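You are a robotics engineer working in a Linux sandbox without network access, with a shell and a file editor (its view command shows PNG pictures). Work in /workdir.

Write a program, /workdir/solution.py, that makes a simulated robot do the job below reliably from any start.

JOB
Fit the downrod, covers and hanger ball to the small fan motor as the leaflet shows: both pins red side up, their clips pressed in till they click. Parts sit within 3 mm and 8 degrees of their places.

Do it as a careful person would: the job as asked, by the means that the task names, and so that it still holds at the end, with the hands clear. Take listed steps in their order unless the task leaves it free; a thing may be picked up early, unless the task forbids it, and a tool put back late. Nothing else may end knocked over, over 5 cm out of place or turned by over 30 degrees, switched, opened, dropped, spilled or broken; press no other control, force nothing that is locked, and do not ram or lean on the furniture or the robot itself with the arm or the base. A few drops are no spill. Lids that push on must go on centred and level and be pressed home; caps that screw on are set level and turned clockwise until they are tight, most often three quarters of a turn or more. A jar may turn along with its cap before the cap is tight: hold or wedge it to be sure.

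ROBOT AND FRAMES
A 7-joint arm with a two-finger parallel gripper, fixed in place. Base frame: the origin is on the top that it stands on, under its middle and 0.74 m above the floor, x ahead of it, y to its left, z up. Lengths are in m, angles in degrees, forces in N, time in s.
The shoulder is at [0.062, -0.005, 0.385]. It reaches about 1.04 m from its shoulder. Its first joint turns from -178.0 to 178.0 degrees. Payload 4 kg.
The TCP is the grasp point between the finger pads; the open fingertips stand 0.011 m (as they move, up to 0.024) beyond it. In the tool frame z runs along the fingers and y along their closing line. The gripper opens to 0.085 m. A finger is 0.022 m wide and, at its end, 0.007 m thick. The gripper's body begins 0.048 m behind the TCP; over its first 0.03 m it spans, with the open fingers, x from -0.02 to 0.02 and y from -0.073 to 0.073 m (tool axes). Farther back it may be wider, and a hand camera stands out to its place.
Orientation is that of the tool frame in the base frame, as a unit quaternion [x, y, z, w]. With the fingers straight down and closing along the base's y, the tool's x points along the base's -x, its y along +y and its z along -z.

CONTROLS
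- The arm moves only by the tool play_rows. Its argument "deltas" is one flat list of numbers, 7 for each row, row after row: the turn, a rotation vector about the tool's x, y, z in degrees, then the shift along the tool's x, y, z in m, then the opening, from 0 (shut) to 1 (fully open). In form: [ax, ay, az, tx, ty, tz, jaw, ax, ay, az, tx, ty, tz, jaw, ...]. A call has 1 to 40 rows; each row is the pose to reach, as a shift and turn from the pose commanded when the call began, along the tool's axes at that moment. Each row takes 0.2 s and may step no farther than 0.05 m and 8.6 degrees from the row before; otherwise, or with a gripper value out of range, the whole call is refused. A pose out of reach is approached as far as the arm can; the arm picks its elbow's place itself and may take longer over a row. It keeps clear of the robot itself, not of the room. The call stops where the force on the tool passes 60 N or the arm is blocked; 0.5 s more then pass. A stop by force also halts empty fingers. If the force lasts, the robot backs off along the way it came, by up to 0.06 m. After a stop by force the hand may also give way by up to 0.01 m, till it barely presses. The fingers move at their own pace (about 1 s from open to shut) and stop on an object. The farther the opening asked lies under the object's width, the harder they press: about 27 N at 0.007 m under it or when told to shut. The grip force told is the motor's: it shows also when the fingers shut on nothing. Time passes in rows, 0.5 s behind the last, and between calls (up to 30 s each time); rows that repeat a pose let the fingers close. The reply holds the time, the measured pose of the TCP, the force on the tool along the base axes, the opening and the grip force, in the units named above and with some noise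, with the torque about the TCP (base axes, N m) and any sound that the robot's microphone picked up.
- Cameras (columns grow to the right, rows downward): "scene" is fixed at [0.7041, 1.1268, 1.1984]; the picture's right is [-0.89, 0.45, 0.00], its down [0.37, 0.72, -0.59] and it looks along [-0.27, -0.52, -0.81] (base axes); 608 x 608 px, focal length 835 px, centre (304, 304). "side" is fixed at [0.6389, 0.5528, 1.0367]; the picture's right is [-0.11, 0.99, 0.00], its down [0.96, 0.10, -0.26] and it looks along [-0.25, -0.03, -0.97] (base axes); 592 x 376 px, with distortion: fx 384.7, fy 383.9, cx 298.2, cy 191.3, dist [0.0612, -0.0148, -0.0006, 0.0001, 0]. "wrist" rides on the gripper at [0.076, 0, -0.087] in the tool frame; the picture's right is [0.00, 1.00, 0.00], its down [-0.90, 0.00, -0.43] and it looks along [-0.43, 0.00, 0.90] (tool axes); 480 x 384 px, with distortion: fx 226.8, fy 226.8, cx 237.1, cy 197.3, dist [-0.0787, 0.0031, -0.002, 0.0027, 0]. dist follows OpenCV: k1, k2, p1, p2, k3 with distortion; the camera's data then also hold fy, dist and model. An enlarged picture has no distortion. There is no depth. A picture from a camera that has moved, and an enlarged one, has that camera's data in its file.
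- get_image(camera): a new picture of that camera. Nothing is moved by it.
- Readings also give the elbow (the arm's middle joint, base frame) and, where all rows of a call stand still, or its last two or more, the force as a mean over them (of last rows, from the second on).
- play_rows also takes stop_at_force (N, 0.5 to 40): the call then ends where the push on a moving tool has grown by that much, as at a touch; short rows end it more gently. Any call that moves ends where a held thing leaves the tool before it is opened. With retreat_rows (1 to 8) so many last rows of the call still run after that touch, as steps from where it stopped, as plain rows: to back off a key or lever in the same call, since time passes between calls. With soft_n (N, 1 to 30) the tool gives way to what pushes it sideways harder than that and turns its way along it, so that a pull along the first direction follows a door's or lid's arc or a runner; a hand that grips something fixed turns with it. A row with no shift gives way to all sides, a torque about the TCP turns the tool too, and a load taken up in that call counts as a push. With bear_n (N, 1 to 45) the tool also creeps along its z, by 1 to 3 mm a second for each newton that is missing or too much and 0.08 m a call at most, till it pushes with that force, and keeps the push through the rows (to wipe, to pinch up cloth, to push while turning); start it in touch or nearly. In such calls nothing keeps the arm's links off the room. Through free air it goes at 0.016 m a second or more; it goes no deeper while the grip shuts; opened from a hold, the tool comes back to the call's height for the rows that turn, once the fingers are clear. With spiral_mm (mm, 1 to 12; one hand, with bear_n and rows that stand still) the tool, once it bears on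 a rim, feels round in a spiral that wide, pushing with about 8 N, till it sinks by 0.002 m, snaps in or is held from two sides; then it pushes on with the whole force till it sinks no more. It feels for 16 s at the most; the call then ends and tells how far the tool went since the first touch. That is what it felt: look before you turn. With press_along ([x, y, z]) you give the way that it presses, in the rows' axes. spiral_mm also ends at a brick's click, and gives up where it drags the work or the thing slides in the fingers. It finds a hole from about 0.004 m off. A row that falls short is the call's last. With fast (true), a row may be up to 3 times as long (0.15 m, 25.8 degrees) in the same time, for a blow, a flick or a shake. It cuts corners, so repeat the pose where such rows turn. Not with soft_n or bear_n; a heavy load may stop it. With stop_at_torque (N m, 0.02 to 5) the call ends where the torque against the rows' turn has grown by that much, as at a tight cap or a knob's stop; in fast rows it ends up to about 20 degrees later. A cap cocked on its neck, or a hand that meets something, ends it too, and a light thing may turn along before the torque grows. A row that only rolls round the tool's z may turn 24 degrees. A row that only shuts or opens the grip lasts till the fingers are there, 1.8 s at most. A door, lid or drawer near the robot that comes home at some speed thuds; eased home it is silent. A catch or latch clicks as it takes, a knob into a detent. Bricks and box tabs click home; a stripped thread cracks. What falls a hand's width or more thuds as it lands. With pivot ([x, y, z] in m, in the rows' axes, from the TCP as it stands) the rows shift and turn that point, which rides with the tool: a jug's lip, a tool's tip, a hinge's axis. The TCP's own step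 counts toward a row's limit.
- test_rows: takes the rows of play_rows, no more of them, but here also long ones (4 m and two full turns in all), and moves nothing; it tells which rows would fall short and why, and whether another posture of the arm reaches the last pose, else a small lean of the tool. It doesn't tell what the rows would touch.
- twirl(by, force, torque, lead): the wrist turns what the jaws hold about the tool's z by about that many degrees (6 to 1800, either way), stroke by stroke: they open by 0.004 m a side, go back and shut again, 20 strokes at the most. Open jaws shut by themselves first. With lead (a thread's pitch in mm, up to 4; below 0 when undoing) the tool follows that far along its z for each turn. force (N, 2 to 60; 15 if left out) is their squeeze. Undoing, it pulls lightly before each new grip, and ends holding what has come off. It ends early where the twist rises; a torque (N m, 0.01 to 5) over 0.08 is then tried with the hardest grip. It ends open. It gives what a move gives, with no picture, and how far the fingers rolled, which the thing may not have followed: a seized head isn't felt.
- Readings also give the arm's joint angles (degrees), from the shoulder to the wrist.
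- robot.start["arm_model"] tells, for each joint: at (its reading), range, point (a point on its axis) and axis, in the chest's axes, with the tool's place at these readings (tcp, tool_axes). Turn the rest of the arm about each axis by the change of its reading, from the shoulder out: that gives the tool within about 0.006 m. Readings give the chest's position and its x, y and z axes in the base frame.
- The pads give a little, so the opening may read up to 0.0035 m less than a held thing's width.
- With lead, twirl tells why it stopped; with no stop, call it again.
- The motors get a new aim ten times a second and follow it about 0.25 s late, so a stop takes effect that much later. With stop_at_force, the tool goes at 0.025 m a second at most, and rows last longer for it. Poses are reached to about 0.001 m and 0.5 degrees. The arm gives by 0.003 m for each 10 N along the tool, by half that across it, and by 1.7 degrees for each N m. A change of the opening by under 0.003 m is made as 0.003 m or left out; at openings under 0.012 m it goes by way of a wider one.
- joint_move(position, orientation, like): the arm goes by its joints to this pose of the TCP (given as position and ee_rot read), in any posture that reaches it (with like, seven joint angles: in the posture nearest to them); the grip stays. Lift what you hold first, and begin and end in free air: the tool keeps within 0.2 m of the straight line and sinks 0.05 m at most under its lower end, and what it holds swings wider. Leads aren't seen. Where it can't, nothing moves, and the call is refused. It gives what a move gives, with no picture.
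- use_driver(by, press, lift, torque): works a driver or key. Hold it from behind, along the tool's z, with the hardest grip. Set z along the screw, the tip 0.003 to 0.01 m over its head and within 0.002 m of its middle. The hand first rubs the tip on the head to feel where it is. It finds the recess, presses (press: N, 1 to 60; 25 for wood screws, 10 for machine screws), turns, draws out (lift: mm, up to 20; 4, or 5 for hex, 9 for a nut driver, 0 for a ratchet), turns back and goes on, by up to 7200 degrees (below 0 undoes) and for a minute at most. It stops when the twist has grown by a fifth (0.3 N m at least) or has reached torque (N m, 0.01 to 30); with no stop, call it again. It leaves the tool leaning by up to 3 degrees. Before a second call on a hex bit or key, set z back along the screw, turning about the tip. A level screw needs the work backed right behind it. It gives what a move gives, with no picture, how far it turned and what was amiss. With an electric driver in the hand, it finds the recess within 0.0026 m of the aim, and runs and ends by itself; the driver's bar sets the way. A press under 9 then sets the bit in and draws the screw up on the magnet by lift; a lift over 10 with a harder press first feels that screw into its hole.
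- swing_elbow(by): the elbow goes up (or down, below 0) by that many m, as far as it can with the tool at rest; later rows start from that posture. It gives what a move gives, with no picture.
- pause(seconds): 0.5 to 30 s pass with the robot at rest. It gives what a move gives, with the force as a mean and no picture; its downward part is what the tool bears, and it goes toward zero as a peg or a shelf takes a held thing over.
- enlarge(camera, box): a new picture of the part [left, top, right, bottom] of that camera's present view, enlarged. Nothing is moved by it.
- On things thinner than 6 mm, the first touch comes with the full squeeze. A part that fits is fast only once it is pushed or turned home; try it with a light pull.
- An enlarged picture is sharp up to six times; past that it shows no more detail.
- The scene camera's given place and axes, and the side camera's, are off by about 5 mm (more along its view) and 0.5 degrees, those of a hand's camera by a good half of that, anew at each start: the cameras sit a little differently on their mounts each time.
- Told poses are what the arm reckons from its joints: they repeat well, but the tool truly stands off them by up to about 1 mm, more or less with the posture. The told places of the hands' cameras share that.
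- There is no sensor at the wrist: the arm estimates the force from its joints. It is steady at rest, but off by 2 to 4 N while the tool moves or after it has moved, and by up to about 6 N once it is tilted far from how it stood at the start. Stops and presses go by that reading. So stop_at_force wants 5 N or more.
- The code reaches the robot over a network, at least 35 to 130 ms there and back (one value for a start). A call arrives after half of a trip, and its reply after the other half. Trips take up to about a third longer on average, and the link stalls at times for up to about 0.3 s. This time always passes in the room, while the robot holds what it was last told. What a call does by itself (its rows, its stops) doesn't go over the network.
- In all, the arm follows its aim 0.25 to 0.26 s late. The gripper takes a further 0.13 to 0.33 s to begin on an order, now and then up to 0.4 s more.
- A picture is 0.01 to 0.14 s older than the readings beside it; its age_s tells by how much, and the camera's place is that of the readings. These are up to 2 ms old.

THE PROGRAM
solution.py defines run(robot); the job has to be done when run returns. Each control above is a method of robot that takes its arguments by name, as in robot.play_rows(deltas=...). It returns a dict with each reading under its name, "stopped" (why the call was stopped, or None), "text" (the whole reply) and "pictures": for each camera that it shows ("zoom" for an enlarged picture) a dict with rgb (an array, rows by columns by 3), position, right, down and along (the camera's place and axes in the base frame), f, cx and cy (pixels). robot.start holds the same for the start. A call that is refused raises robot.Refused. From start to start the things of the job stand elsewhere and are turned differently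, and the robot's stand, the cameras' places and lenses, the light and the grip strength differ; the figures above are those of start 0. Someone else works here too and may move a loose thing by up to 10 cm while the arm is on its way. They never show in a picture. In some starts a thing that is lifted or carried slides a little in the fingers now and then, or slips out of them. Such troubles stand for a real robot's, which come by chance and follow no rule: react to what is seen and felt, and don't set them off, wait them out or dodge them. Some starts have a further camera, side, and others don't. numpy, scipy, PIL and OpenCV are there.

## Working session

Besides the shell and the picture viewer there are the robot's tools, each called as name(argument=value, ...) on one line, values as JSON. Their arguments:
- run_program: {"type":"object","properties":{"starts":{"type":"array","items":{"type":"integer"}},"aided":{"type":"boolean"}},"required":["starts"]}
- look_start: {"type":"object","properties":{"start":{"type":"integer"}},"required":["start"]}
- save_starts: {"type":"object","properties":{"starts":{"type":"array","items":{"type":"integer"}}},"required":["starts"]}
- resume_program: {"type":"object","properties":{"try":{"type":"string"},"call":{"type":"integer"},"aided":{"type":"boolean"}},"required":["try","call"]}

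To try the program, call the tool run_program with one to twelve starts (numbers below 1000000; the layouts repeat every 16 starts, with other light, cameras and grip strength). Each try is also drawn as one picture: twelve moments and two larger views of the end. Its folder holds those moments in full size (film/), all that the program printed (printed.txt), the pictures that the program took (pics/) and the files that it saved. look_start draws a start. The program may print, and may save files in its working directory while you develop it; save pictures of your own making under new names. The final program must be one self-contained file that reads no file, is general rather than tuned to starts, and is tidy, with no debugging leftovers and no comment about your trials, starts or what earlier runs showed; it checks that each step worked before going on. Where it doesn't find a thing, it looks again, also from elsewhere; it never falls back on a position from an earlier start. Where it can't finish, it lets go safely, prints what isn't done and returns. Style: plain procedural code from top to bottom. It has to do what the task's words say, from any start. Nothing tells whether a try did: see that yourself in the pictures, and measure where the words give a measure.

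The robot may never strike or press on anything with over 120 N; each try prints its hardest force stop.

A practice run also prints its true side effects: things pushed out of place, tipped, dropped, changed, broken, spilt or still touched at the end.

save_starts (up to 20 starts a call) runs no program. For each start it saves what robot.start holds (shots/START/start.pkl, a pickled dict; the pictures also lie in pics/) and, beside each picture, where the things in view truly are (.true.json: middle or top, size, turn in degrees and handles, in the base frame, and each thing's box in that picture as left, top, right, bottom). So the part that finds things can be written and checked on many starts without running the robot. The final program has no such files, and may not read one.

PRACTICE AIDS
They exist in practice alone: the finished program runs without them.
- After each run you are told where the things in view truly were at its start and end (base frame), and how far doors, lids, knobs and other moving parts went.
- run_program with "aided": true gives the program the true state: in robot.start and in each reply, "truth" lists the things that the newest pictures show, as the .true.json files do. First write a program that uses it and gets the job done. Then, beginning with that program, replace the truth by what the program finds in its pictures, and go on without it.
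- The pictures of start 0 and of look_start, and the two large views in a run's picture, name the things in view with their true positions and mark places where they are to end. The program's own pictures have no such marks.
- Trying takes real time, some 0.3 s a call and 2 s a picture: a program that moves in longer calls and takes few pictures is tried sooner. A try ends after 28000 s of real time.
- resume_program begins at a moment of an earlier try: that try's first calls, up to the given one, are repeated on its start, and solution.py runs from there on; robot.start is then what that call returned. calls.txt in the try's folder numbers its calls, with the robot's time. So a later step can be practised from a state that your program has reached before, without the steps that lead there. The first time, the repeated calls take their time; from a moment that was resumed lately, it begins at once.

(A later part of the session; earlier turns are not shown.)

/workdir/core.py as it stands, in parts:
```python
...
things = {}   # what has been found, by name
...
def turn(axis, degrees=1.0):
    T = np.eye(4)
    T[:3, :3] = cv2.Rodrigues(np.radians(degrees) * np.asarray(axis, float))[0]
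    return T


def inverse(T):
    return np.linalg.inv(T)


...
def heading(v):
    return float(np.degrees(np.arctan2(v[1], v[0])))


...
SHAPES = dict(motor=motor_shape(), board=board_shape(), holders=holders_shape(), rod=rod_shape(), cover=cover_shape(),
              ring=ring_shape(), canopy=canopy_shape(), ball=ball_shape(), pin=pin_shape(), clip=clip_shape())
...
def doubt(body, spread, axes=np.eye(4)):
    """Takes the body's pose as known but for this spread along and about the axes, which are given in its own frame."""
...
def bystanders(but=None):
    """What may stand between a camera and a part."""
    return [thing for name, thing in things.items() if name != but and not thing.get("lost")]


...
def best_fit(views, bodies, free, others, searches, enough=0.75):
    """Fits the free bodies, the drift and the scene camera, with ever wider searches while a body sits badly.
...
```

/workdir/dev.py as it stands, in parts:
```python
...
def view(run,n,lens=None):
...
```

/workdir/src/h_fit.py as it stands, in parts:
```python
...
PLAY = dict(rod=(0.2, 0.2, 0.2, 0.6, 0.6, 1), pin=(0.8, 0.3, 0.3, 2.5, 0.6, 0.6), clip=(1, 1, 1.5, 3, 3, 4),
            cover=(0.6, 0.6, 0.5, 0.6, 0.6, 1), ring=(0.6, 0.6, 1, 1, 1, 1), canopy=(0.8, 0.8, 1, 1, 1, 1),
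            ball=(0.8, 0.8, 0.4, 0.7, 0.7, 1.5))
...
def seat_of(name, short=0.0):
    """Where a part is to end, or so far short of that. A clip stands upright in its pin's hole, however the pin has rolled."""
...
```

resume_program(try="023_start175", call=300, aided=true)

```text
start 175: the program ran to its end; ended at 446 s after 28 calls; force stops 0; side effects: none; picture: runs/024_start175/film.png
truly, at the start (base frame, m): short downrod middle [0.217, 0.615, 0.085], turned 115.0 degrees; cross pin middle [0.479, 0.691, 0.01], turned 155.0 degrees; coupling cover middle [0.455, 0.435, 0.053], turned 102.0 degrees; trim ring middle [0.237, 0.222, 0.014], turned 110.0 degrees; white canopy middle [0.278, 0.088, 0.035], turned 89.0 degrees; hanger ball middle [0.227, 0.715, 0.035], turned 60.0 degrees; cross pin middle [0.39, 0.697, 0.014], turned 2.0 degrees; small fan motor middle [0.282, 0.44, 0.066], turned 90.0 degrees; green kit board middle [0.312, 0.44, 0.017], turned 90.0 degrees; downrod leaflet middle [0.02, 0.475, 0.133], turned 93.0 degrees
truly, at the end (base frame, m): short downrod middle [0.282, 0.44, 0.167], turned 90.0 degrees; cross pin middle [0.479, 0.691, 0.01], turned 155.0 degrees; coupling cover middle [0.455, 0.435, 0.053], turned 102.0 degrees; trim ring middle [0.237, 0.222, 0.014], turned 110.0 degrees; white canopy middle [0.278, 0.088, 0.035], turned 89.0 degrees; hanger ball middle [0.227, 0.715, 0.035], turned 60.0 degrees; cross pin middle [0.282, 0.44, 0.107], turned 90.0 degrees; spring clip middle [0.394, 0.236, 0.034], turned 90.0 degrees; spring clip middle [0.28, 0.418, 0.119], turned 125.0 degrees; small fan motor middle [0.282, 0.44, 0.066], turned 90.0 degrees; green kit board middle [0.312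, 0.44, 0.017], turned 90.0 degrees; downrod leaflet middle [0.02, 0.475, 0.133], turned 93.0 degrees
```

```bash
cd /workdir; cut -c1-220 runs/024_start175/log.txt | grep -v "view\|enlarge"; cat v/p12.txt
```

```text
restored 023_start175 300 off by [-0.9  0.1  3.4]
>> square_up lower clip
 #301 play_  t 406.2 [-48.6  11.1 253.2] [   0.1   -9.7 -179.9] F [ 0.  -0.2  0.6] w 8.0   
 #302 joint  t 413.4 [-60.4   4.6 249.9] [-179.8   24.8 -179.8] F [0.1 0.3 0.9] w 8.0   [ 56  19  10 124 -50  26 -95]
 #303 play_  t 414.6 [-60.6   4.7 191.3] [-179.8   24.8 -179.8] F [-0.1  0.   1. ] w 8.0   
 #304 pause {'seconds': 0.6} t 415.7 [-60.5   4.6 191.8] [-179.7   24.9 -179.9] F [-0.1  0.   1.2] w 8.0   
OBSERVE ok ['lower clip', 'lower pin', 'rod'] ['motor'] 0.75 [[0.76, 0.92], [0.74, 0.39]] drift [-1.   0.2 -0.3] [-0. -0.  0.]
      lower clip change [-0.3 -0.8  0.5] [ 7.8  1.  -1.7] now [-20.7   0.   96.8] [-3.4  1.4 -2. ] misfit [-1.3  1.2  4.3]
      lower pin change [ 0.5 -0.3  0.7] [-0.1  0.9  4.2] now [ 17.    0.5 106.8] [0.3 1.6 1.9] misfit [0.7 0.4 2.4]
      rod change [ 0.1 -0.   0. ] [-0.5  0.1 -0. ] now [-0.1  0.6 90.8] [-0.1  0.1  0. ] misfit [-0.2  0.4  0.4]
 #307 play_  t 418.8 [-61.    4.9 280.1] [-179.8   24.9 -179.7] F [ 0.2 -0.7  0.1] w 8.0   
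 #308 joint  t 425.0 [-20.   30.2 280.1] [  90.5   31.9 -179.9] F [-0.6  1.7  0.6] w 8.0   [  83   27   -4  106 -136  -53 -115]
 #309 play_  t 426.5 [-20.7  30.1 179. ] [  90.5   31.9 -179.9] F [-0.1  1.3  0.7] w 8.0   
 #310 pause {'seconds': 0.6} t 427.7 [-20.1  29.9 180. ] [ 90.4  31.9 180. ] F [-0.3  1.3  0.7] w 8.0   
OBSERVE ok ['lower clip', 'lower pin', 'rod'] ['motor'] 0.79 [[0.8, 0.94], [0.78, 0.47]] drift [-0.2 -0.1 -0.1] [-0.   0.1  0. ]
      lower clip change [-0.8  0.6  0.8] [5.2 0.8 1.5] now [-21.4   0.8  97.5] [ 1.8  2.4 -0.4] misfit [0.4 1.5 2.9]
      lower pin change [-0.4  0.3 -0.6] [ 0.3 -0.5  1.3] now [ 16.6   0.8 106.3] [0.5 1.  3.2] misfit [0.3 0.7 3.3]
      rod change [ 0.  0. -0.] [-0.1 -0.   0. ] now [-0.   0.6 90.8] [-0.2  0.1  0. ] misfit [-0.2  0.3  0.5]
 #313 play_ {'stop_at_force': 5} t 431.2 [-20.3  29.3 158.8] [  90.    31.9 -179.9] F [-0.   1.2 -0. ] w 8.0   
 #314 pause {'seconds': 0.6} t 432.4 [-20.1  29.3 159.2] [ 89.9  31.9 180. ] F [-0.   1.3  0.3] w 8.0   
OBSERVE ok ['lower clip', 'lower pin', 'rod'] ['motor'] 0.78 [[0.75, 0.94], [0.8, 0.47]] drift [-0.1 -0.3 -0.1] [-0.   0.2  0.1]
      lower clip change [-0.1 -0.   0.1] [-0.8  0.2 -0.1] now [-21.5   0.7  97.6] [ 1.   2.6 -0.5] misfit [1.2 1.5 2.8]
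      lower pin change [-0.1  0.1 -0.2] [-0.5 -0.8 -0. ] now [ 16.5   0.9 106.1] [0.  0.2 3.1] misfit [0.3 0.9 3.1]
      rod change [0. 0. 0.] [-0.1  0.   0. ] now [ 0.   0.7 90.8] [-0.4  0.1  0. ] misfit [-0.2  0.3  0.6]
 #317 play_ {'stop_at_force': 5} t 437.9 [-21.   30.1 148.4] [ 90.1  32.2 179.8] F [0.1 1.2 0.5] w 8.0 STOP row 20: the force on the tool changed b  
 #318 play_  t 439.0 [-21.1  30.1 148.2] [ 90.1  32.2 179.8] F [0.2 0.9 0.3] w 0.0 STOP row 1: the held thing left the tool; th  
 #319 play_  t 440.4 [-20.9  30.2 148.4] [ 90.1  32.2 179.8] F [ 0.3  0.8 -0. ] w 0.0   
>> let_go lower clip
 #320 play_  t 441.5 [-21.   30.2 148.3] [ 90.1  32.2 179.8] F [0.2 0.7 0.1] w 6.0   
 #321 play_  t 443.9 [-21.5  43.9 196.9] [ 90.1  32.2 179.8] F [-0.7  0.9  0.1] w 6.0   
 #322 get_image wrist
 #323 get_image scene
TRUE cross pin [  0.4   0.2 106.9] yaw 0.1 tilt 2
TRUE spring clip [-21.6   2.2 118.9] yaw 35.1 tilt 5
TRUE small fan motor [ 0.4  0.2 65.9] yaw 0.1 tilt 0
TRUE cross pin [  0.4   0.2 106.9] yaw 0.1 tilt 2
TRUE spring clip [-21.6   2.2 118.9] yaw 35.1 tilt 5
TRUE small fan motor [ 0.4  0.2 65.9] yaw 0.1 tilt 0
 #324 pause {'seconds': 0.6} t 445.1 [-21.5  43.8 196.6] [ 90.1  32.2 179.8] F [-0.5  1.1  0.2] w 6.0   
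OBSERVE ok ['lower clip', 'lower pin', 'rod'] ['motor'] 0.77 [[0.73, 0.94], [0.8, 0.4]] drift [-0.5 -0.   0.2] [-0.1  0.2  0.1]
      lower clip change [ 0.2 -0.9  0.4] [ 2.8  0.1 -2.6] now [-19.8  -0.1  96.9] [ 3.   0.1 -2.6] misfit [0.5 1.  3.8]
      lower pin change [ 0.3  0.  -0. ] [ 0.  -0.  -0.8] now [ 16.8   0.9 106.1] [0.  0.2 2.3] misfit [0.5 0.9 2.3]
      rod change [ 0. -0. -0.] [ 0. -0.  0.] now [ 0.   0.6 90.8] [-0.3  0.   0.1] misfit [-0.2  0.3  0.6]
DONE lower clip [0.5 1.  3.8] [-19.8  -0.1  96.9] [ 3.   0.1 -2.6]
==== checkpoint lower clip call 326
 #327 get_image wrist
 #328 get_image scene
TRUE cross pin [  0.4   0.2 106.9] yaw 0.1 tilt 2
TRUE spring clip [-21.6   2.2 118.9] yaw 35.1 tilt 5
TRUE small fan motor [ 0.4  0.2 65.9] yaw 0.1 tilt 0
TRUE cross pin [  0.4   0.2 106.9] yaw 0.1 tilt 2
TRUE spring clip [-21.6   2.2 118.9] yaw 35.1 tilt 5
TRUE small fan motor [ 0.4  0.2 65.9] yaw 0.1 tilt 0
15 lower pin -150:X -90:-60,X -60:X -41:0 -20:0 -8:0 8:0 20:0 41:X 60:X 90:45,X 135:45,X 180:135,45,X
15 upper pin -150:X -90:-30,0 -60:X -41:0 -20:0 -8:0 8:0 20:0 41:X 60:30,0 90:45,X 135:X 180:120,45,X
```

```bash
cd /workdir && grep "view" runs/024_start175/log.txt | tr '\n' ' '; rm -f v/a.png; cat ov.py | head -30; ids=$(grep "view" runs/024_start175/log.txt | awk '{print $2}' | tr '\n' ' '); python3 ov.py 024_start175 4 400 "lower clip" $ids && echo ok
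```

```text
   view 126 wrist    view 127 scene    view 128 wrist    view 129 scene    view 130 wrist    view 131 scene    view 132 wrist    view 133 scene # ov.py run cols width names ids... : saved views with the outlines of the named things as believed when the picture was taken
import sys
from dev import *
run,cols,w,names=sys.argv[1],int(sys.argv[2]),int(sys.argv[3]),[n.replace('_',' ') for n in sys.argv[4].split(',') if n!='-']
ims=[]
for n in sys.argv[5:]:
    v=view(run,int(n)); B={k:dict(T=T,held=h,shape=SHAPES[k.split()[-1]]) for k,(T,h) in v['things'].items()}
    ims.append(draw(v,[B[k] for k in names if k in B],scale=min(w/v['rgb'].shape[1],0.8*w/v['rgb'].shape[0]),others=list(B.values())))
tile(ims,cols,'v/a.png'); print('ok')
ok
ok
```

View /workdir/v/a.png

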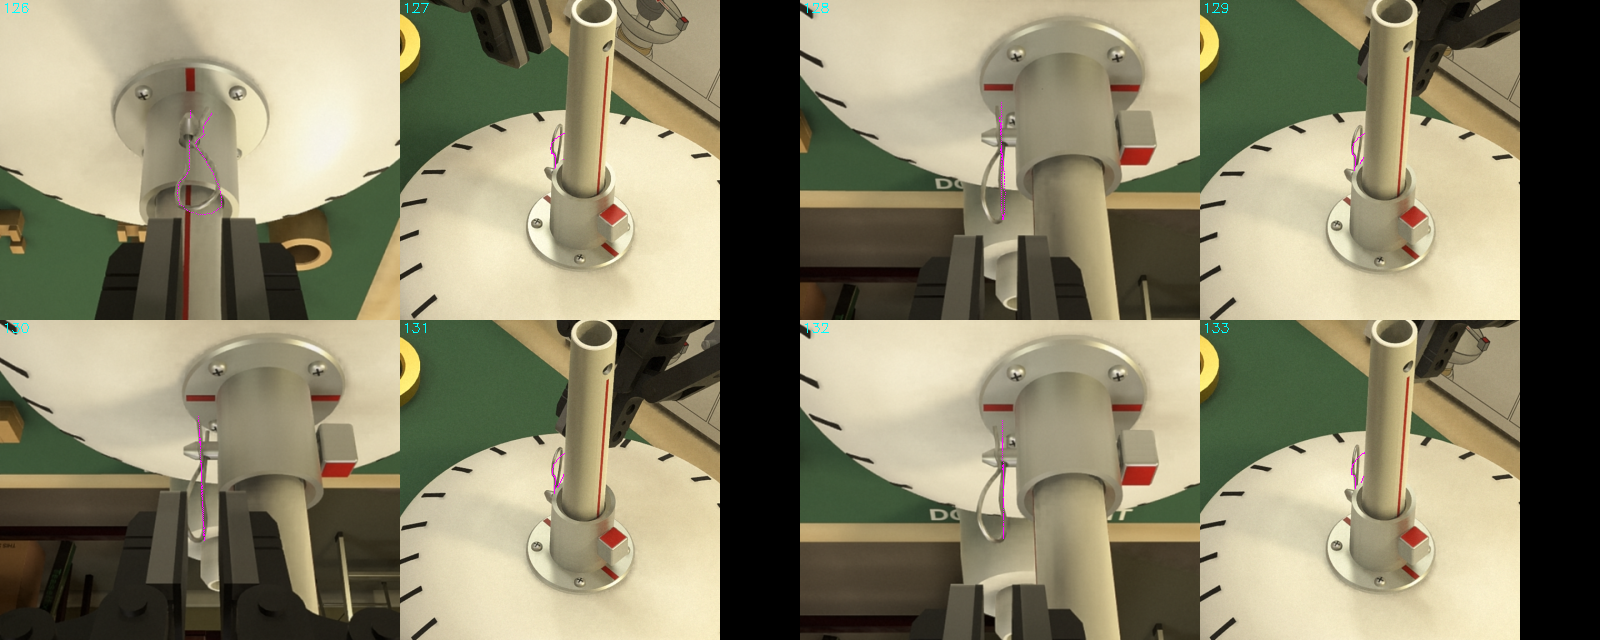

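```bash
cd /workdir && cat src/g_find.py
```

```text
# ---------------------------------------------------------------- measuring parts

SEEN = 0.55   # the agreement from which a part counts as seen


def tool_now():
    return rig["tool"] @ rig["drift"]


def pose_of(name):
    return tool_now() @ things[name]["T"] if things[name]["held"] else things[name]["T"]


def middle_of(name):
    return carry(pose_of(name), things[name]["shape"]["bound"][0])


def bystanders(but=None):
    """What may stand between a camera and a part."""
    return [thing for name, thing in things.items() if name != but and not thing.get("lost")]


def share_in_sight(view, name):
    return len(outline(view, things[name], bystanders())[0]) / len(things[name]["shape"]["lines"])


def both_cameras(point, size):
    wrist, scene = close_up("wrist", point, size), close_up("scene", point, size)
    scene["drift"] = wrist["drift"]
    return [wrist, scene]


def frame_size(shape):
    return 2.3 * shape["bound"][1] + 20


def doubt_resting(body, spread):
    """Doubts a pose along and about the base's axes through the middle of the part."""
    return doubt(body, spread, inverse(body["T"]) @ shift(carry(body["T"], body["shape"]["bound"][0])))


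def agreement(found):
    """The share of an outline that lies on edges, over several views, each counted by how much of it it shows.

    A view that agrees counts for more than one that doesn't, since something unknown may stand in that one's way."""
    weights = np.minimum(found[:, 1], 0.3) * (0.3 + found[:, 0])
    return float(found[:, 0] @ weights / max(weights.sum(), 0.15))


def best_fit(views, bodies, free, others, searches, enough=0.75):
    """Fits the free bodies, the drift and the scene camera, with ever wider searches while a body sits badly.

    Changes nothing; returns the first body's agreement, and each unknown with its fitted pose."""
    unknowns = [*free, views[0]["drift"], views[1]["lens"]]
    start, best = [u["T"] for u in unknowns], None
    for search in searches:
        found = fit([(view, body) for body in bodies for view in views], unknowns, search, others)
        quality = [agreement(rows) for rows in found.reshape(len(bodies), len(views), 2)]
        if best is None or sum(quality) > sum(best[0]) + 0.03:
            best = quality, [(u, u["T"]) for u in unknowns]
        for u, T in zip(unknowns, start):
            u["T"] = T
        if min(best[0]) > enough:
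            break
    return best[0][0], best[1]


def observe(views, free, fixed=()):
    """Refits the free things to the views, and the arm's drift by the fixed ones.

    Returns the agreement of the first of the free things; if that one is not seen, nothing is changed."""
    bodies = [things[name] for name in (*free, *fixed)]
    quality, fitted = best_fit(views, bodies, bodies[:len(free)], bystanders(), (0, 4, 12))
    if quality > SEEN:
        for unknown, T in fitted:
            unknown["T"] = T
        rig["drift"] = views[0]["drift"]["T"]
    return quality


def match(view, part, body, points, tangents, reach):
    """Slides an outline and the part's colours over the picture by up to reach mm. Returns the best score and its shift."""
    steps = int(reach * pixels_per_mm(view, body))
    scores = shift_scores(view, body, *pixels_and_normals(view, body, points, tangents), steps)
    colours = patches(part, placed(body, view), eye_pose(view)[:3, 3])
    for colour, probes in colours:
        weight = 0.35 if colour == "other" else 0.6
        scores *= 1 - weight + weight * slide([colour_maps(view)[colour]] * len(probes), project(view, probes), steps)
    _, score, _, jump = cv2.minMaxLoc(scores)
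    telling = part != "pin" or any(colour == "red" for colour, _ in colours)
    return score * (1.0 if telling else 0.75), np.subtract(jump, steps)


def tint(views, part, body, others):
    """How well the colours at a part's place match its own, in the views that show them."""
    matches = {}
    for view in views:
        for colour, probes in patches(part, placed(body, view), eye_pose(view)[:3, 3]):
            probes = probes[in_sight(view, probes, others)]
            if len(probes):
                matches.setdefault(colour, []).append(sample(colour_maps(view)[colour], project(view, probes)[None]).mean())
    return float(np.mean([np.mean(values) for values in matches.values()] or [1.0]))


def redness(views, pin):
    """How red the place of a pin's red face is, in the view that shows it best, if only as a sliver."""
    probes = np.array([circle(2, z, 4)[:, :3] + 5.5 * X for z in (6.8, 7.2, 7.6)])
    facing = [view for view in views if unit(carry(inverse(placed(pin, view)), eye_pose(view)[:3, 3]))[2] > 0.03]
    return max((sample(colour_maps(view)["red"], project(view, carry(placed(pin, view), probes))).mean(axis=1).max()
                for view in facing), default=0.0)


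def likeliest(views, name, guesses, resting=False):
    """Fits the most promising of these guesses at a part. Returns the best one's agreement, its likeness and itself.

    The likeness goes by the colours and, for a part that rests on the floor, by whether it touches that."""
    part, others, rated = kind(name), bystanders(name), []

    def promise(body):
        outlines = [(view, *outline(view, body, others)) for view in views]
        return sum(match(view, part, body, points[::2], tangents[::2], 4)[0] for view, points, tangents in outlines if len(points) > 24)

    for body in sorted(guesses, key=promise, reverse=True)[:5]:
        quality, fitted = best_fit(views, [body], [body], others, (0, 5), enough=0.9)
        body["T"] = fitted[0][1]
        flipped = dict(body, T=body["T"] @ turn(X, 180))
        if part == "pin" and redness(views, flipped) > max(0.3, redness(views, body)):
            body = flipped
        afloat = np.clip(abs(floor_distance(part, body["T"])) - 2, 0, 4) if resting else 0
        rated.append((quality, (0.4 + 0.6 * tint(views, part, body, others)) * (1 - 0.06 * afloat), body))
    return max(rated, key=lambda rating: rating[0] * rating[1])


# ---------------------------------------------------------------- finding the parts

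def attitudes(part, fallen):
    """For each way that a part may rest, its poses turned about the vertical."""
    found = []
    for rest in rests(part)[:None if fallen else 1]:
        upright, large = abs(rest[2, 2]) > 0.999, SHAPES[part]["bound"][1] > 50
        step = 360 if upright and part not in ("ball", "clip") else 5 if large else 12
        rolls = (0, 90, 180, 270) if part == "pin" and rest[2, 2] > 0.9 else (0,)
        found.append([turn(Z, yaw) @ rest @ turn(X, roll) for yaw in range(0, 180 if upright and part != "clip" else 360, step) for roll in rolls])
    return found


def scan(view, part, spots, poses, reach):
    """Slides the part in each pose over the picture, up to reach mm from each spot. Returns pairs of score and pose."""
    shape, eye, found = SHAPES[part], eye_pose(view)[:3, 3], []
    for spot, pose in product(spots, poses):
        body = dict(T=shift(spot) @ pose, shape=shape, held=False)
        points, tangents = edges_from(shape, carry(inverse(body["T"]), eye))
        chosen = np.linspace(0, len(points) - 1, 130).astype(int)
        chosen = chosen[~hidden(carry(body["T"], points[chosen]), eye, shape, body["T"])]
        score, jump = match(view, part, body, points[chosen], tangents[chosen], reach)
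        middle = carry(body["T"], shape["bound"][0])
        found.append((score, shift(on_plane(view, project(view, middle) + jump, middle[2]) - middle) @ body["T"]))
    return found


def best_first(found, least):
    return [T for score, T in sorted(found, key=lambda pair: -pair[0]) if score > least]


def sweep(view, part, fallen):
    """Scans all of the board and the table round it that the view shows. Returns poses, the likeliest first."""
    found = []
    for poses in attitudes(part, fallen):
        pitch = np.clip(2600 / carry(poses[0], SHAPES[part]["skin"])[:, 2].max(), 25, 130)
        spots = carry(kit(), [(x + pitch / 2, y + pitch / 2, BOARD_TOP) for x in np.arange(-450, 450, pitch)
                              for y in np.arange(-225, 165, pitch)])
        found += scan(view, part, spots[in_picture(view, project(view, spots), -pitch / 3)], poses, 0.6 * pitch)
    return best_first(found, 0.25)


def variants(part, T, eye):
    """Guesses at a part that is seen at about T: turned about its axis and, at the board's edge, tilted."""
    shape = SHAPES[part]
    middle = carry(T, shape["bound"][0])
    edge = np.abs(carry(inverse(kit()), middle)[:2] - SHAPES["board"]["bound"][0][:2]) - [360, 160]
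    astride = bool(abs(edge.max()) < shape["bound"][1])
    if part == "pin":
        tilts = [turn(np.cross(Z, T[:3, 0]), tilt) for tilt in (0, -6, -12, 9, 17, 24)]
        spins = [turn(X, roll) for roll in (0, 90, 180, 270)]
    else:
        tilts = [turn(kit()[:3, 1 - np.argmax(edge)], tilt) for tilt in (0, 12, -12)]
        spins = [turn(Z, spin) for spin in (range(0, 180, 15) if part in ("rod", "ball") else (0,))]
    guesses = []
    for (tilt, on_table), spin in product([(tilts[0], True)] * astride + [(tilt, False) for tilt in tilts[:9 if astride else 1]], spins):
        pose = turned_about(T @ spin, middle, tilt)
        for _ in range(4):
            gap = carry(pose, shape["skin"])[:, 2].min() if on_table else floor_distance(part, pose)
            pose = shift((middle - eye) * gap / (eye[2] - middle[2])) @ pose
        guesses.append(doubt_resting(dict(T=pose, shape=shape, held=False), [3, 3, 2, *[5 if astride else 2] * 2, 8]))
    return guesses


def recognise(name, T, fallen=None):
    """Looks closely for a part at T or, if told whether it may have fallen, in any pose there. Returns whether it is found."""
    part, shape = kind(name), SHAPES[kind(name)]
    middle = carry(T, shape["bound"][0])
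    views = both_cameras(middle, frame_size(shape) + 15)
    guesses = [doubt_resting(dict(T=T, shape=shape, held=False), [3, 3, 2, 2, 2, 8])]
    if fallen is not None:
        poses = [pose for poses in attitudes(part, fallen) for pose in poses]
        rough = best_first(scan(views[0], part, [[*middle[:2], BOARD_TOP]], poses, 20), 0.15)[:4]
        guesses = [guess for pose in rough for guess in variants(part, pose, eye_pose(views[0])[:3, 3])]
    if guesses:
        quality, likeness, body = likeliest(views, name, guesses, resting=fallen is not None)
        if max(quality * likeness, quality - 0.3) > (0.78 if part == "clip" else 0.58) and is_vacant(name, body["T"]):
            things[name] = dict(body, quality=quality)
            return True
    return False


def look_for(name, view, poses, fallen):
    """Looks at the part's holder and then at the first few different places of these poses. Returns whether it is found."""
    if any(recognise(name, T) for T in holder_poses(name)):
        return True
    tried = []
    for T in poses():
        middle = carry(T, SHAPES[kind(name)]["bound"][0])
        new = len(tried) < 4 and all(np.linalg.norm(middle - other) > 20 for other in tried)
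        if new and is_vacant(name, T) and len(in_sight(view, middle[None], bystanders(name))):
            tried.append(middle)
            if recognise(name, T, fallen):
                return True
    return False


def search(names, near=()):
    """Looks down on the table from one place after another, first over the given points, till the parts are found."""
    missing, fallen = list(names), len(near) > 0
    lookouts = [carry(inverse(kit()), point)[:2] for point in near]
    for x, y in lookouts + [(230, -50), (-230, -50), (0, -130), (330, -150), (-330, -150), (150, 60), (-150, 60)]:
        with suppress(Trouble):
            over(x, y)
            view = mosaic()
            swept = cache(lambda part: sweep(view, part, fallen))
            missing = [name for name in missing if not look_for(name, view, lambda: swept(kind(name)), fallen)]
        if not missing:
            return
    raise Impasse("not found: " + ", ".join(missing))
```

```bash
cd /workdir && cat src/c_vision.py
```

```text
# ---------------------------------------------------------------- fitting outlines to pictures

def doubt(body, spread, axes=np.eye(4)):
    """Takes the body's pose as known but for this spread along and about the axes, which are given in its own frame."""
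    R, p = axes[:3, :3], axes[:3, 3]
    motions = np.block([[R, np.radians(np.cross(p, R.T)).T], [np.zeros((3, 3)), R]]) * spread
    body.update(prior=body["T"].copy(), trust=inverse(motions @ motions.T))
    if body["shape"] and body["shape"].get("plain"):
        body["trust"][5, 5] += 100   # nothing shows how it is turned about its axis
    return body


def estimate(T, spread, shape=None, held=False):
    """A pose that fitting may improve. That of a held thing is given in the tool frame."""
    return doubt(dict(T=T.copy(), shape=shape, held=held), spread)


def rely_on(body, slack):
    """Takes the last fit as what is known of the pose from now on, with some slack."""
    body.update(prior=body["T"].copy(), trust=inverse(body["scatter"] + np.diag(np.square(slack))))


def camera_pose(picture):
    T = shift(1000 * np.asarray(picture["position"]))
    axes = np.column_stack([picture["right"], picture["down"], picture["along"]])
    T[:3, :3] = Rotation.from_matrix(axes).as_matrix()
    return T


def make_view(picture, camera):
    """An undistorted picture with all that is needed to project into it."""
    f, cx, cy = picture["f"], picture["cx"] - 0.5, picture["cy"] - 0.5
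    rgb = np.ascontiguousarray(picture["rgb"], np.uint8)
    if picture.get("dist") is not None:
        lens = np.array([[f, 0, cx], [0, picture.get("fy", f), cy], [0, 0, 1]])
        rgb = cv2.undistort(rgb, lens, np.asarray(picture["dist"], float), None,
                            np.array([[f, 0, cx], [0, f, cy], [0, 0, 1]]))
    soft = cv2.GaussianBlur(np.sqrt(rgb.astype(np.float32) + 8), (0, 0), 0.8)
    gx, gy = (cv2.Scharr(soft, -1, i, 1 - i) / 32 for i in (1, 0))
    told, drift = camera_pose(picture), rig["drift"].copy()
    drift[:3, 3] *= 1.5 / max(np.linalg.norm(drift[:3, 3]), 1.5)   # the arm's reckoning is never farther off
    return dict(camera=camera, rgb=rgb, gx=gx, gy=gy, f=f, centre=np.array([cx, cy]), told=told,
                grain=max(0.03, 2.5 * float(np.percentile(np.linalg.norm(gx, axis=2), 40))),
                lens=rig["lens"][camera], drift=estimate(drift, [0.7] * 3 + [0.1] * 3), links=links(rig["joints"], 14),
                tool=told @ inverse(rig["mount"]) if camera == "wrist" else rig["tool"].copy(), width=rig["width"])


def true_tool(view):
    """Where the tool stood; the drift is what the arm's own reckoning is off by."""
    return view["tool"] @ view["drift"]["T"]


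def eye_pose(view):
    return (true_tool(view) @ rig["mount"] if view["camera"] == "wrist" else view["told"]) @ view["lens"]["T"]


def project(view, points):
    local = carry(inverse(eye_pose(view)), points)
    return view["f"] * local[..., :2] / np.maximum(local[..., 2:], 1.0) + view["centre"]


def on_plane(view, pixels, height):
    """Where the rays through these pixels meet a level plane."""
    eye = eye_pose(view)
    flat = (np.asarray(pixels, float) - view["centre"]) / view["f"]
    rays = flat @ eye[:3, :2].T + eye[:3, 2]
    return eye[:3, 3] + rays * (height - eye[2, 3]) / np.minimum(rays[..., 2:], -1e-3)


def in_picture(view, pixels, border=2):
    rows, columns = view["rgb"].shape[:2]
    return np.all((pixels >= border) & (pixels <= np.array([columns, rows]) - 1 - border), axis=-1)


def sample(image, pixels):
    """Bilinear samples at a two-dimensional array of pixels."""
    return cv2.remap(image, pixels.astype(np.float32), None, cv2.INTER_LINEAR)


def placed(body, view):
    return true_tool(view) @ body["T"] if body["held"] else body["T"]


def hidden(points, eye, shape, T):
    """Which points a shape standing at T hides from the eye."""
    back = inverse(T)
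    points = carry(back, points)
    sight = carry(back, eye) - points
    rays = unit(sight)
    middle, radius = shape["bound"]
    nearest = np.sum((middle - points) * rays, axis=1)
    half = np.sqrt(np.maximum(radius ** 2 + nearest ** 2 - np.sum((middle - points) ** 2, axis=1), 0))
    first, last = np.maximum(nearest - half, 0.5), np.minimum(nearest + half, np.linalg.norm(sight, axis=1) - 25)
    meets = np.flatnonzero((half > 0) & (last > first))
    steps = first[meets, None] + (last - first)[meets, None] * np.linspace(0, 1, 70) ** 1.3
    covered = np.zeros(len(points), bool)
    covered[meets] = shape["solid"](points[meets, None] + steps[..., None] * rays[meets, None]).any(axis=1)
    return covered


def in_sight(view, points, bodies):
    """The indices of the points that lie in the picture and that neither the robot nor these bodies hide."""
    eye = eye_pose(view)[:3, 3]
    seen = np.flatnonzero(in_picture(view, project(view, points)))
    if view["camera"] == "scene":
        off_ray = np.cross(unit(points[seen] - eye)[:, None], view["links"] - eye)
        nearer = np.linalg.norm(view["links"] - eye, axis=1) < np.linalg.norm(points[seen] - eye, axis=1)[:, None]
        seen = seen[~np.any(nearer & (np.linalg.norm(off_ray, axis=2) < 50), axis=1)]
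        seen = seen[~hidden(points[seen], eye, STAND, np.eye(4))]
    hand = hand_shape(view["width"] if view["width"] > 3 else -2)   # nothing is made out through a mere slit
    for shape, pose in [(b["shape"], placed(b, view)) for b in bodies] + [(hand, true_tool(view))]:
        seen = seen[~hidden(points[seen], eye, shape, pose)]
    return seen


def outline(view, body, others=()):
    """Points and tangents, in the body's frame, of the edges that the view should show."""
    T = placed(body, view)
    points, tangents = edges_from(body["shape"], carry(inverse(T), eye_pose(view)[:3, 3]))
    seen = in_sight(view, carry(T, points), [body] + [other for other in others if other is not body])
    return points[seen], tangents[seen]


def pixels_and_normals(view, body, points, tangents):
    T = placed(body, view)
    pixels = project(view, carry(T, points))
    along = unit(project(view, carry(T, points + 0.1 * tangents)) - pixels)
    return pixels, along[:, ::-1] * [1, -1]


def pixels_per_mm(view, body):
    return view["f"] / np.linalg.norm(carry(placed(body, view), body["shape"]["bound"][0]) - eye_pose(view)[:3, 3])


def sides(view, body):
    """How many pixels beside the outline its edges lie: a wire has two."""
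    half = WIRE / 2 * pixels_per_mm(view, body)
    return (-half, half) if "wire" in body["shape"] else (0.0,)


def edge_strength(view, pixels, normals, offsets):
    """Contrast across the outline, at these offsets along each normal, in units of the picture's grain."""
    total = 0
    for aside in (-1.2, 0, 1.2):
        spots = (pixels + aside * normals[:, ::-1] * [-1, 1])[:, None] + offsets[:, None] * normals[:, None]
        total = total + sample(view["gx"], spots) * normals[:, :1, None] + sample(view["gy"], spots) * normals[:, 1:, None]
    return np.linalg.norm(total, axis=2) / (3 * view["grain"])


def nearest_edges(view, body, pixels, normals, reach):
    """For each outline point the offset of the likeliest edge within reach, and how clear it is (0 to 1)."""
    offsets, halves = np.arange(-np.ceil(reach) - 1, np.ceil(reach) + 2), sides(view, body)
    strength = np.prod([edge_strength(view, pixels, normals, offsets + h) for h in halves], axis=0) ** (1 / len(halves))
    before, here, after = strength[:, :-2], strength[:, 1:-1], strength[:, 2:]
    clear = np.where((here >= before) & (here > after), here ** 2 / (here ** 2 + 2.5), 0)
    best = np.argmax(clear * here ** 0.3 * np.exp(-(offsets[1:-1] / reach) ** 2), axis=1)
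    a, b, c, clear = (v[np.arange(len(best)), best] for v in (before, here, after, clear))
    return offsets[1:-1][best] + np.clip((c - a) / np.maximum(4 * b - 2 * a - 2 * c, 1e-6), -0.5, 0.5), clear


def support(view, body, others=(), reach=1.6):
    """The share of the body's outline in sight that lies on edges of the picture, and the share that is in sight."""
    points, tangents = outline(view, body, others)
    if len(points) < 12:
        return 0.0, 0.0
    offsets, clear = nearest_edges(view, body, *pixels_and_normals(view, body, points, tangents), reach)
    return float(np.mean(clear * (np.abs(offsets) <= reach))), min(1.0, len(points) / len(body["shape"]["lines"]))


def edge_maps(view):
    """For twelve directions, how clearly an edge crosses each near every pixel."""
    if "maps" not in view:
        xx, xy, yy = (np.sum(view[a] * view[b], axis=2) for a, b in (("gx", "gx"), ("gx", "gy"), ("gy", "gy")))
        energy = xx + yy
        sharp = energy / (energy + 0.6 * cv2.dilate(energy, np.ones((3, 3))) + 5 * view["grain"] ** 2) / (energy + 1e-9)
        view["maps"] = []
        for a in np.arange(12) * np.pi / 12:
            c, s = float(np.cos(a)), float(np.sin(a))
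            along = c * c * xx + 2 * c * s * xy + s * s * yy
            response = 1.6 * sharp * along * (along / (energy + 1e-9)) ** 4
            view["maps"].append(cv2.GaussianBlur(cv2.dilate(response, np.ones((2, 2))), (0, 0), 1.0))
    return view["maps"]


def colour_maps(view):
    """How well every pixel matches each of the parts' colours."""
    if "colours" not in view:
        r, g, b = np.moveaxis(cv2.GaussianBlur(view["rgb"].astype(np.float32) + 4, (0, 0), 0.8), -1, 0)

        def between(value, none, full):
            return np.clip((value - none) / (full - none), 0, 1)

        grey = between(g / b, 1.48, 1.34) * between(r / g, 0.8, 0.9) * between(r / g, 1.25, 1.15)
        black = between(g, 150, 105) * between(g - r, 12, 6) * between(r - b, 40, 25)
        view["colours"] = dict(grey=grey, other=1 - grey, white=grey * between(g, 60, 110), black=black,
                               red=between(r / g, 1.25, 1.7) * between((g - b) / np.maximum(r - b, 1), 0.46, 0.34),
                               brass=between(g / b, 1.6, 2.1) * between(r / g, 0.95, 1.05))
    return view["colours"]


def patches(part, T, eye):
    """The colours and points by which a part standing at T is known from the eye."""
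    sight = unit(carry(inverse(T), eye))
    return [(colour, carry(T, points)) for colour, points, facing in PAINT[part] if facing is None or sight @ facing > 0.3]


def slide(maps, pixels, reach):
    """The mean of each map at its pixel, for every shift of the pixels by up to reach."""
    side = 2 * reach + 1
    total = np.zeros((side, side), np.float32)
    for image, (u, v) in zip(maps, (np.floor(pixels + 1).astype(int) - reach).tolist()):
        window = image[max(v, 0):max(v + side, 0), max(u, 0):max(u + side, 0)]
        if window.size:
            total[max(-v, 0):max(-v, 0) + window.shape[0], max(-u, 0):max(-u, 0) + window.shape[1]] += window
    return total / max(len(pixels), 1)


def shift_scores(view, body, pixels, normals, reach):
    """How well an outline lies on the edges when shifted by each step up to reach pixels."""
    maps = [edge_maps(view)[k] for k in np.round(np.arctan2(normals[:, 1], normals[:, 0]) / np.pi * 12).astype(int) % 12]
    return np.mean([slide(maps, pixels + half * normals, reach) for half in sides(view, body)], axis=0)


def best_shift(view, body, pixels, normals, reach):
    reach = int(np.ceil(reach))
    score = shift_scores(view, body, pixels, normals, reach)
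    steps = np.arange(-reach, reach + 1) / reach
    row, column = np.unravel_index(np.argmax(score * (1 - 0.1 * (steps ** 2 + steps[:, None] ** 2))), score.shape)
    return np.array([column - reach, row - reach], float)


def solve(matches, unknowns, tolerance):
    """Moves the unknown poses so that the matched outline points fall on their edges."""
    where = {id(u): slice(6 * i, 6 * i + 6) for i, u in enumerate(unknowns)}
    for _ in range(3):
        errors = [inverse(u["prior"]) @ u["T"] for u in unknowns]
        H = block_diag(*[u["trust"] for u in unknowns])
        g = H @ np.concatenate([np.r_[E[:3, 3], turn_vector(E)] for E in errors])
        for view, body, points, normals, targets, clear in matches:
            T = inverse(eye_pose(view)) @ placed(body, view)
            local = carry(T, points)
            flat = local[:, :2] / local[:, 2:]
            miss = np.sum((view["f"] * flat + view["centre"] - targets) * normals, axis=1)
            pull = view["f"] / local[:, 2:] * np.c_[normals, -np.sum(flat * normals, axis=1)]
            J = np.zeros((len(points), len(g)))
            to_tool = inverse(true_tool(view)) @ eye_pose(view)
            drifts = int(body["held"]) - int(view["camera"] == "wrist")
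            for u, way, at in ((body, pull @ T[:3, :3], points), (view["lens"], -pull, local),
                               (view["drift"], drifts * pull @ to_tool[:3, :3].T, carry(to_tool, local))):
                if id(u) in where:
                    J[:, where[id(u)]] = np.c_[way, np.radians(np.cross(at, way))]
            noise = 0.3 ** 2 + (0.1 * pixels_per_mm(view, body)) ** 2
            weight = clear / (1 + (miss / tolerance) ** 2) ** 2 * 16 / (len(points) + 40) / noise
            H += J.T @ (J * weight[:, None])
            g += J.T @ (miss * weight)
        scatter = inverse(H)
        step = -scatter @ g
        for u in unknowns:
            part = where[id(u)]
            u.update(T=u["T"] @ shift(step[part][:3]) @ turn(step[part][3:]), scatter=scatter[part, part])


def fit(pairs, unknowns, search=0.0, others=(), reaches=(9, 6, 4, 2.5, 2)):
    """Fits the unknowns to pairs of a view and a body, after a coarse search over so many mm.

    Returns each pair's support and share in sight."""
    for step, reach in enumerate(([None] if search else []) + list(reaches)):
        if step % 2 == 0 or search and step == 1:
            outlines = [(view, body, *outline(view, body, others)) for view, body in pairs]
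        matches = []
        for view, body, points, tangents in outlines:
            if len(points) >= 12:
                pixels, normals = pixels_and_normals(view, body, points, tangents)
                if reach is None:
                    jump, clear = best_shift(view, body, pixels, normals, search * pixels_per_mm(view, body)), 0.5
                else:
                    offsets, clear = nearest_edges(view, body, pixels, normals, reach)
                    jump = offsets[:, None] * normals
                matches.append((view, body, points, normals, pixels + jump, clear))
        solve(matches, unknowns, 0.7 * (reach or 1e3))
    return np.array([support(view, body, others) for view, body in pairs])
```

```bash
cd /workdir && cat > t/yaw1.py <<'EOF'
# multi-start yaw for a fitted clip: t.yaw1 RUN name firstview...
from dev import *
import sys
run,name=sys.argv[1],sys.argv[2].replace('_',' ')
for n in map(int,sys.argv[3:]):
    w=view(run,n); s=view(run,n+1); s['drift']=w['drift']; s['lens']['trust']=w['lens']['trust']=np.diag([25,25,25,2500,2500,2500.])
    for v in (w,s): v['lens']['prior']=v['lens']['T'].copy()
    things.clear(); things.update({k:dict(T=T,held=h,shape=SHAPES[k.split()[-1]]) for k,(T,h) in w['things'].items()})
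    out=[]
    for yaw in range(-60,61,15):
        b=doubt(dict(T=seat_of(name)@turn(Z,yaw),shape=SHAPES['clip'],held=False),3*np.array(PLAY['clip']))
        q,f=best_fit([w,s],[b],[b],bystanders(name),(0,5),enough=.9); D=inverse(seat_of(name))@f[0][1]
        out.append('%d>%.0f:%.2f'%(yaw,heading(D[:3,0]),q))
    print(n,*out)
EOF
python3 -m t.yaw1 024_start175 lower_clip 126 128 130 132; for r in 154 155 164 172; do for c in lower upper; do n=$(grep -B8 "DONE $c clip" runs/019_start$r/log.txt | grep "view.*wrist" | tail -1 | awk '{print $2}'); python3 -m t.yaw1 019_start$r ${c}_clip $n; done; done; cat v/p12.txt
```

```text
126 -60>-58:0.67 -45>-47:0.68 -30>-19:0.71 -15>-4:0.76 0>11:0.79 15>26:0.92 30>26:0.90 45>42:0.88 60>55:0.69
128 -60>-77:0.70 -45>-55:0.69 -30>-32:0.69 -15>-8:0.78 0>1:0.81 15>12:0.78 30>26:0.93 45>42:0.81 60>59:0.67
130 -60>-79:0.66 -45>-33:0.71 -30>-30:0.70 -15>-2:0.79 0>1:0.78 15>19:0.80 30>26:0.94 45>41:0.81 60>53:0.70
132 -60>-68:0.69 -45>-42:0.64 -30>-30:0.68 -15>-7:0.77 0>2:0.79 15>3:0.78 30>38:0.90 45>39:0.88 60>51:0.82
124 -60>-53:0.76 -45>-49:0.76 -30>-28:0.72 -15>0:0.93 0>0:0.92 15>0:0.92 30>31:0.60 45>40:0.62 60>68:0.59
265 -60>-61:0.69 -45>-40:0.66 -30>-30:0.71 -15>-2:0.91 0>-1:0.93 15>-2:0.92 30>6:0.75 45>24:0.62 60>65:0.58
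131 -60>-35:0.76 -45>-21:0.77 -30>-11:0.83 -15>-6:0.88 0>0:0.98 15>0:0.98 30>30:0.66 45>45:0.62 60>57:0.68
292 -60>-52:0.63 -45>-43:0.70 -30>-27:0.82 -15>-14:0.86 0>-2:0.92 15>7:0.86 30>34:0.60 45>44:0.53 60>52:0.64
164 -60>-39:0.80 -45>-30:0.83 -30>-23:0.77 -15>-8:0.92 0>0:0.91 15>5:0.84 30>34:0.75 45>39:0.73 60>59:0.63
313 -60>-56:0.58 -45>-42:0.58 -30>-1:0.89 -15>-0:0.90 0>-0:0.91 15>0:0.93 30>9:0.76 45>45:0.48 60>57:0.46
122 -60>-61:0.75 -45>-44:0.74 -30>-31:0.66 -15>-5:0.88 0>4:0.92 15>5:0.93 30>10:0.82 45>19:0.70 60>54:0.57
281 -60>-47:0.74 -45>-43:0.79 -30>-26:0.71 -15>-2:0.94 0>-1:0.95 15>6:0.81 30>10:0.80 45>28:0.65 60>44:0.61
15 lower pin -150:X -90:-60,X -60:X -41:0 -20:0 -8:0 8:0 20:0 41:X 60:X 90:45,X 135:45,X 180:135,45,X
15 upper pin -150:X -90:-30,0 -60:X -41:0 -20:0 -8:0 8:0 20:0 41:X 60:30,0 90:45,X 135:X 180:120,45,X
0 lower pin -150:X -90:X -60:X -41:0 -20:0 -8:0 8:0 20:X 41:X 60:X 90:45,X 135:X 180:135,X
```

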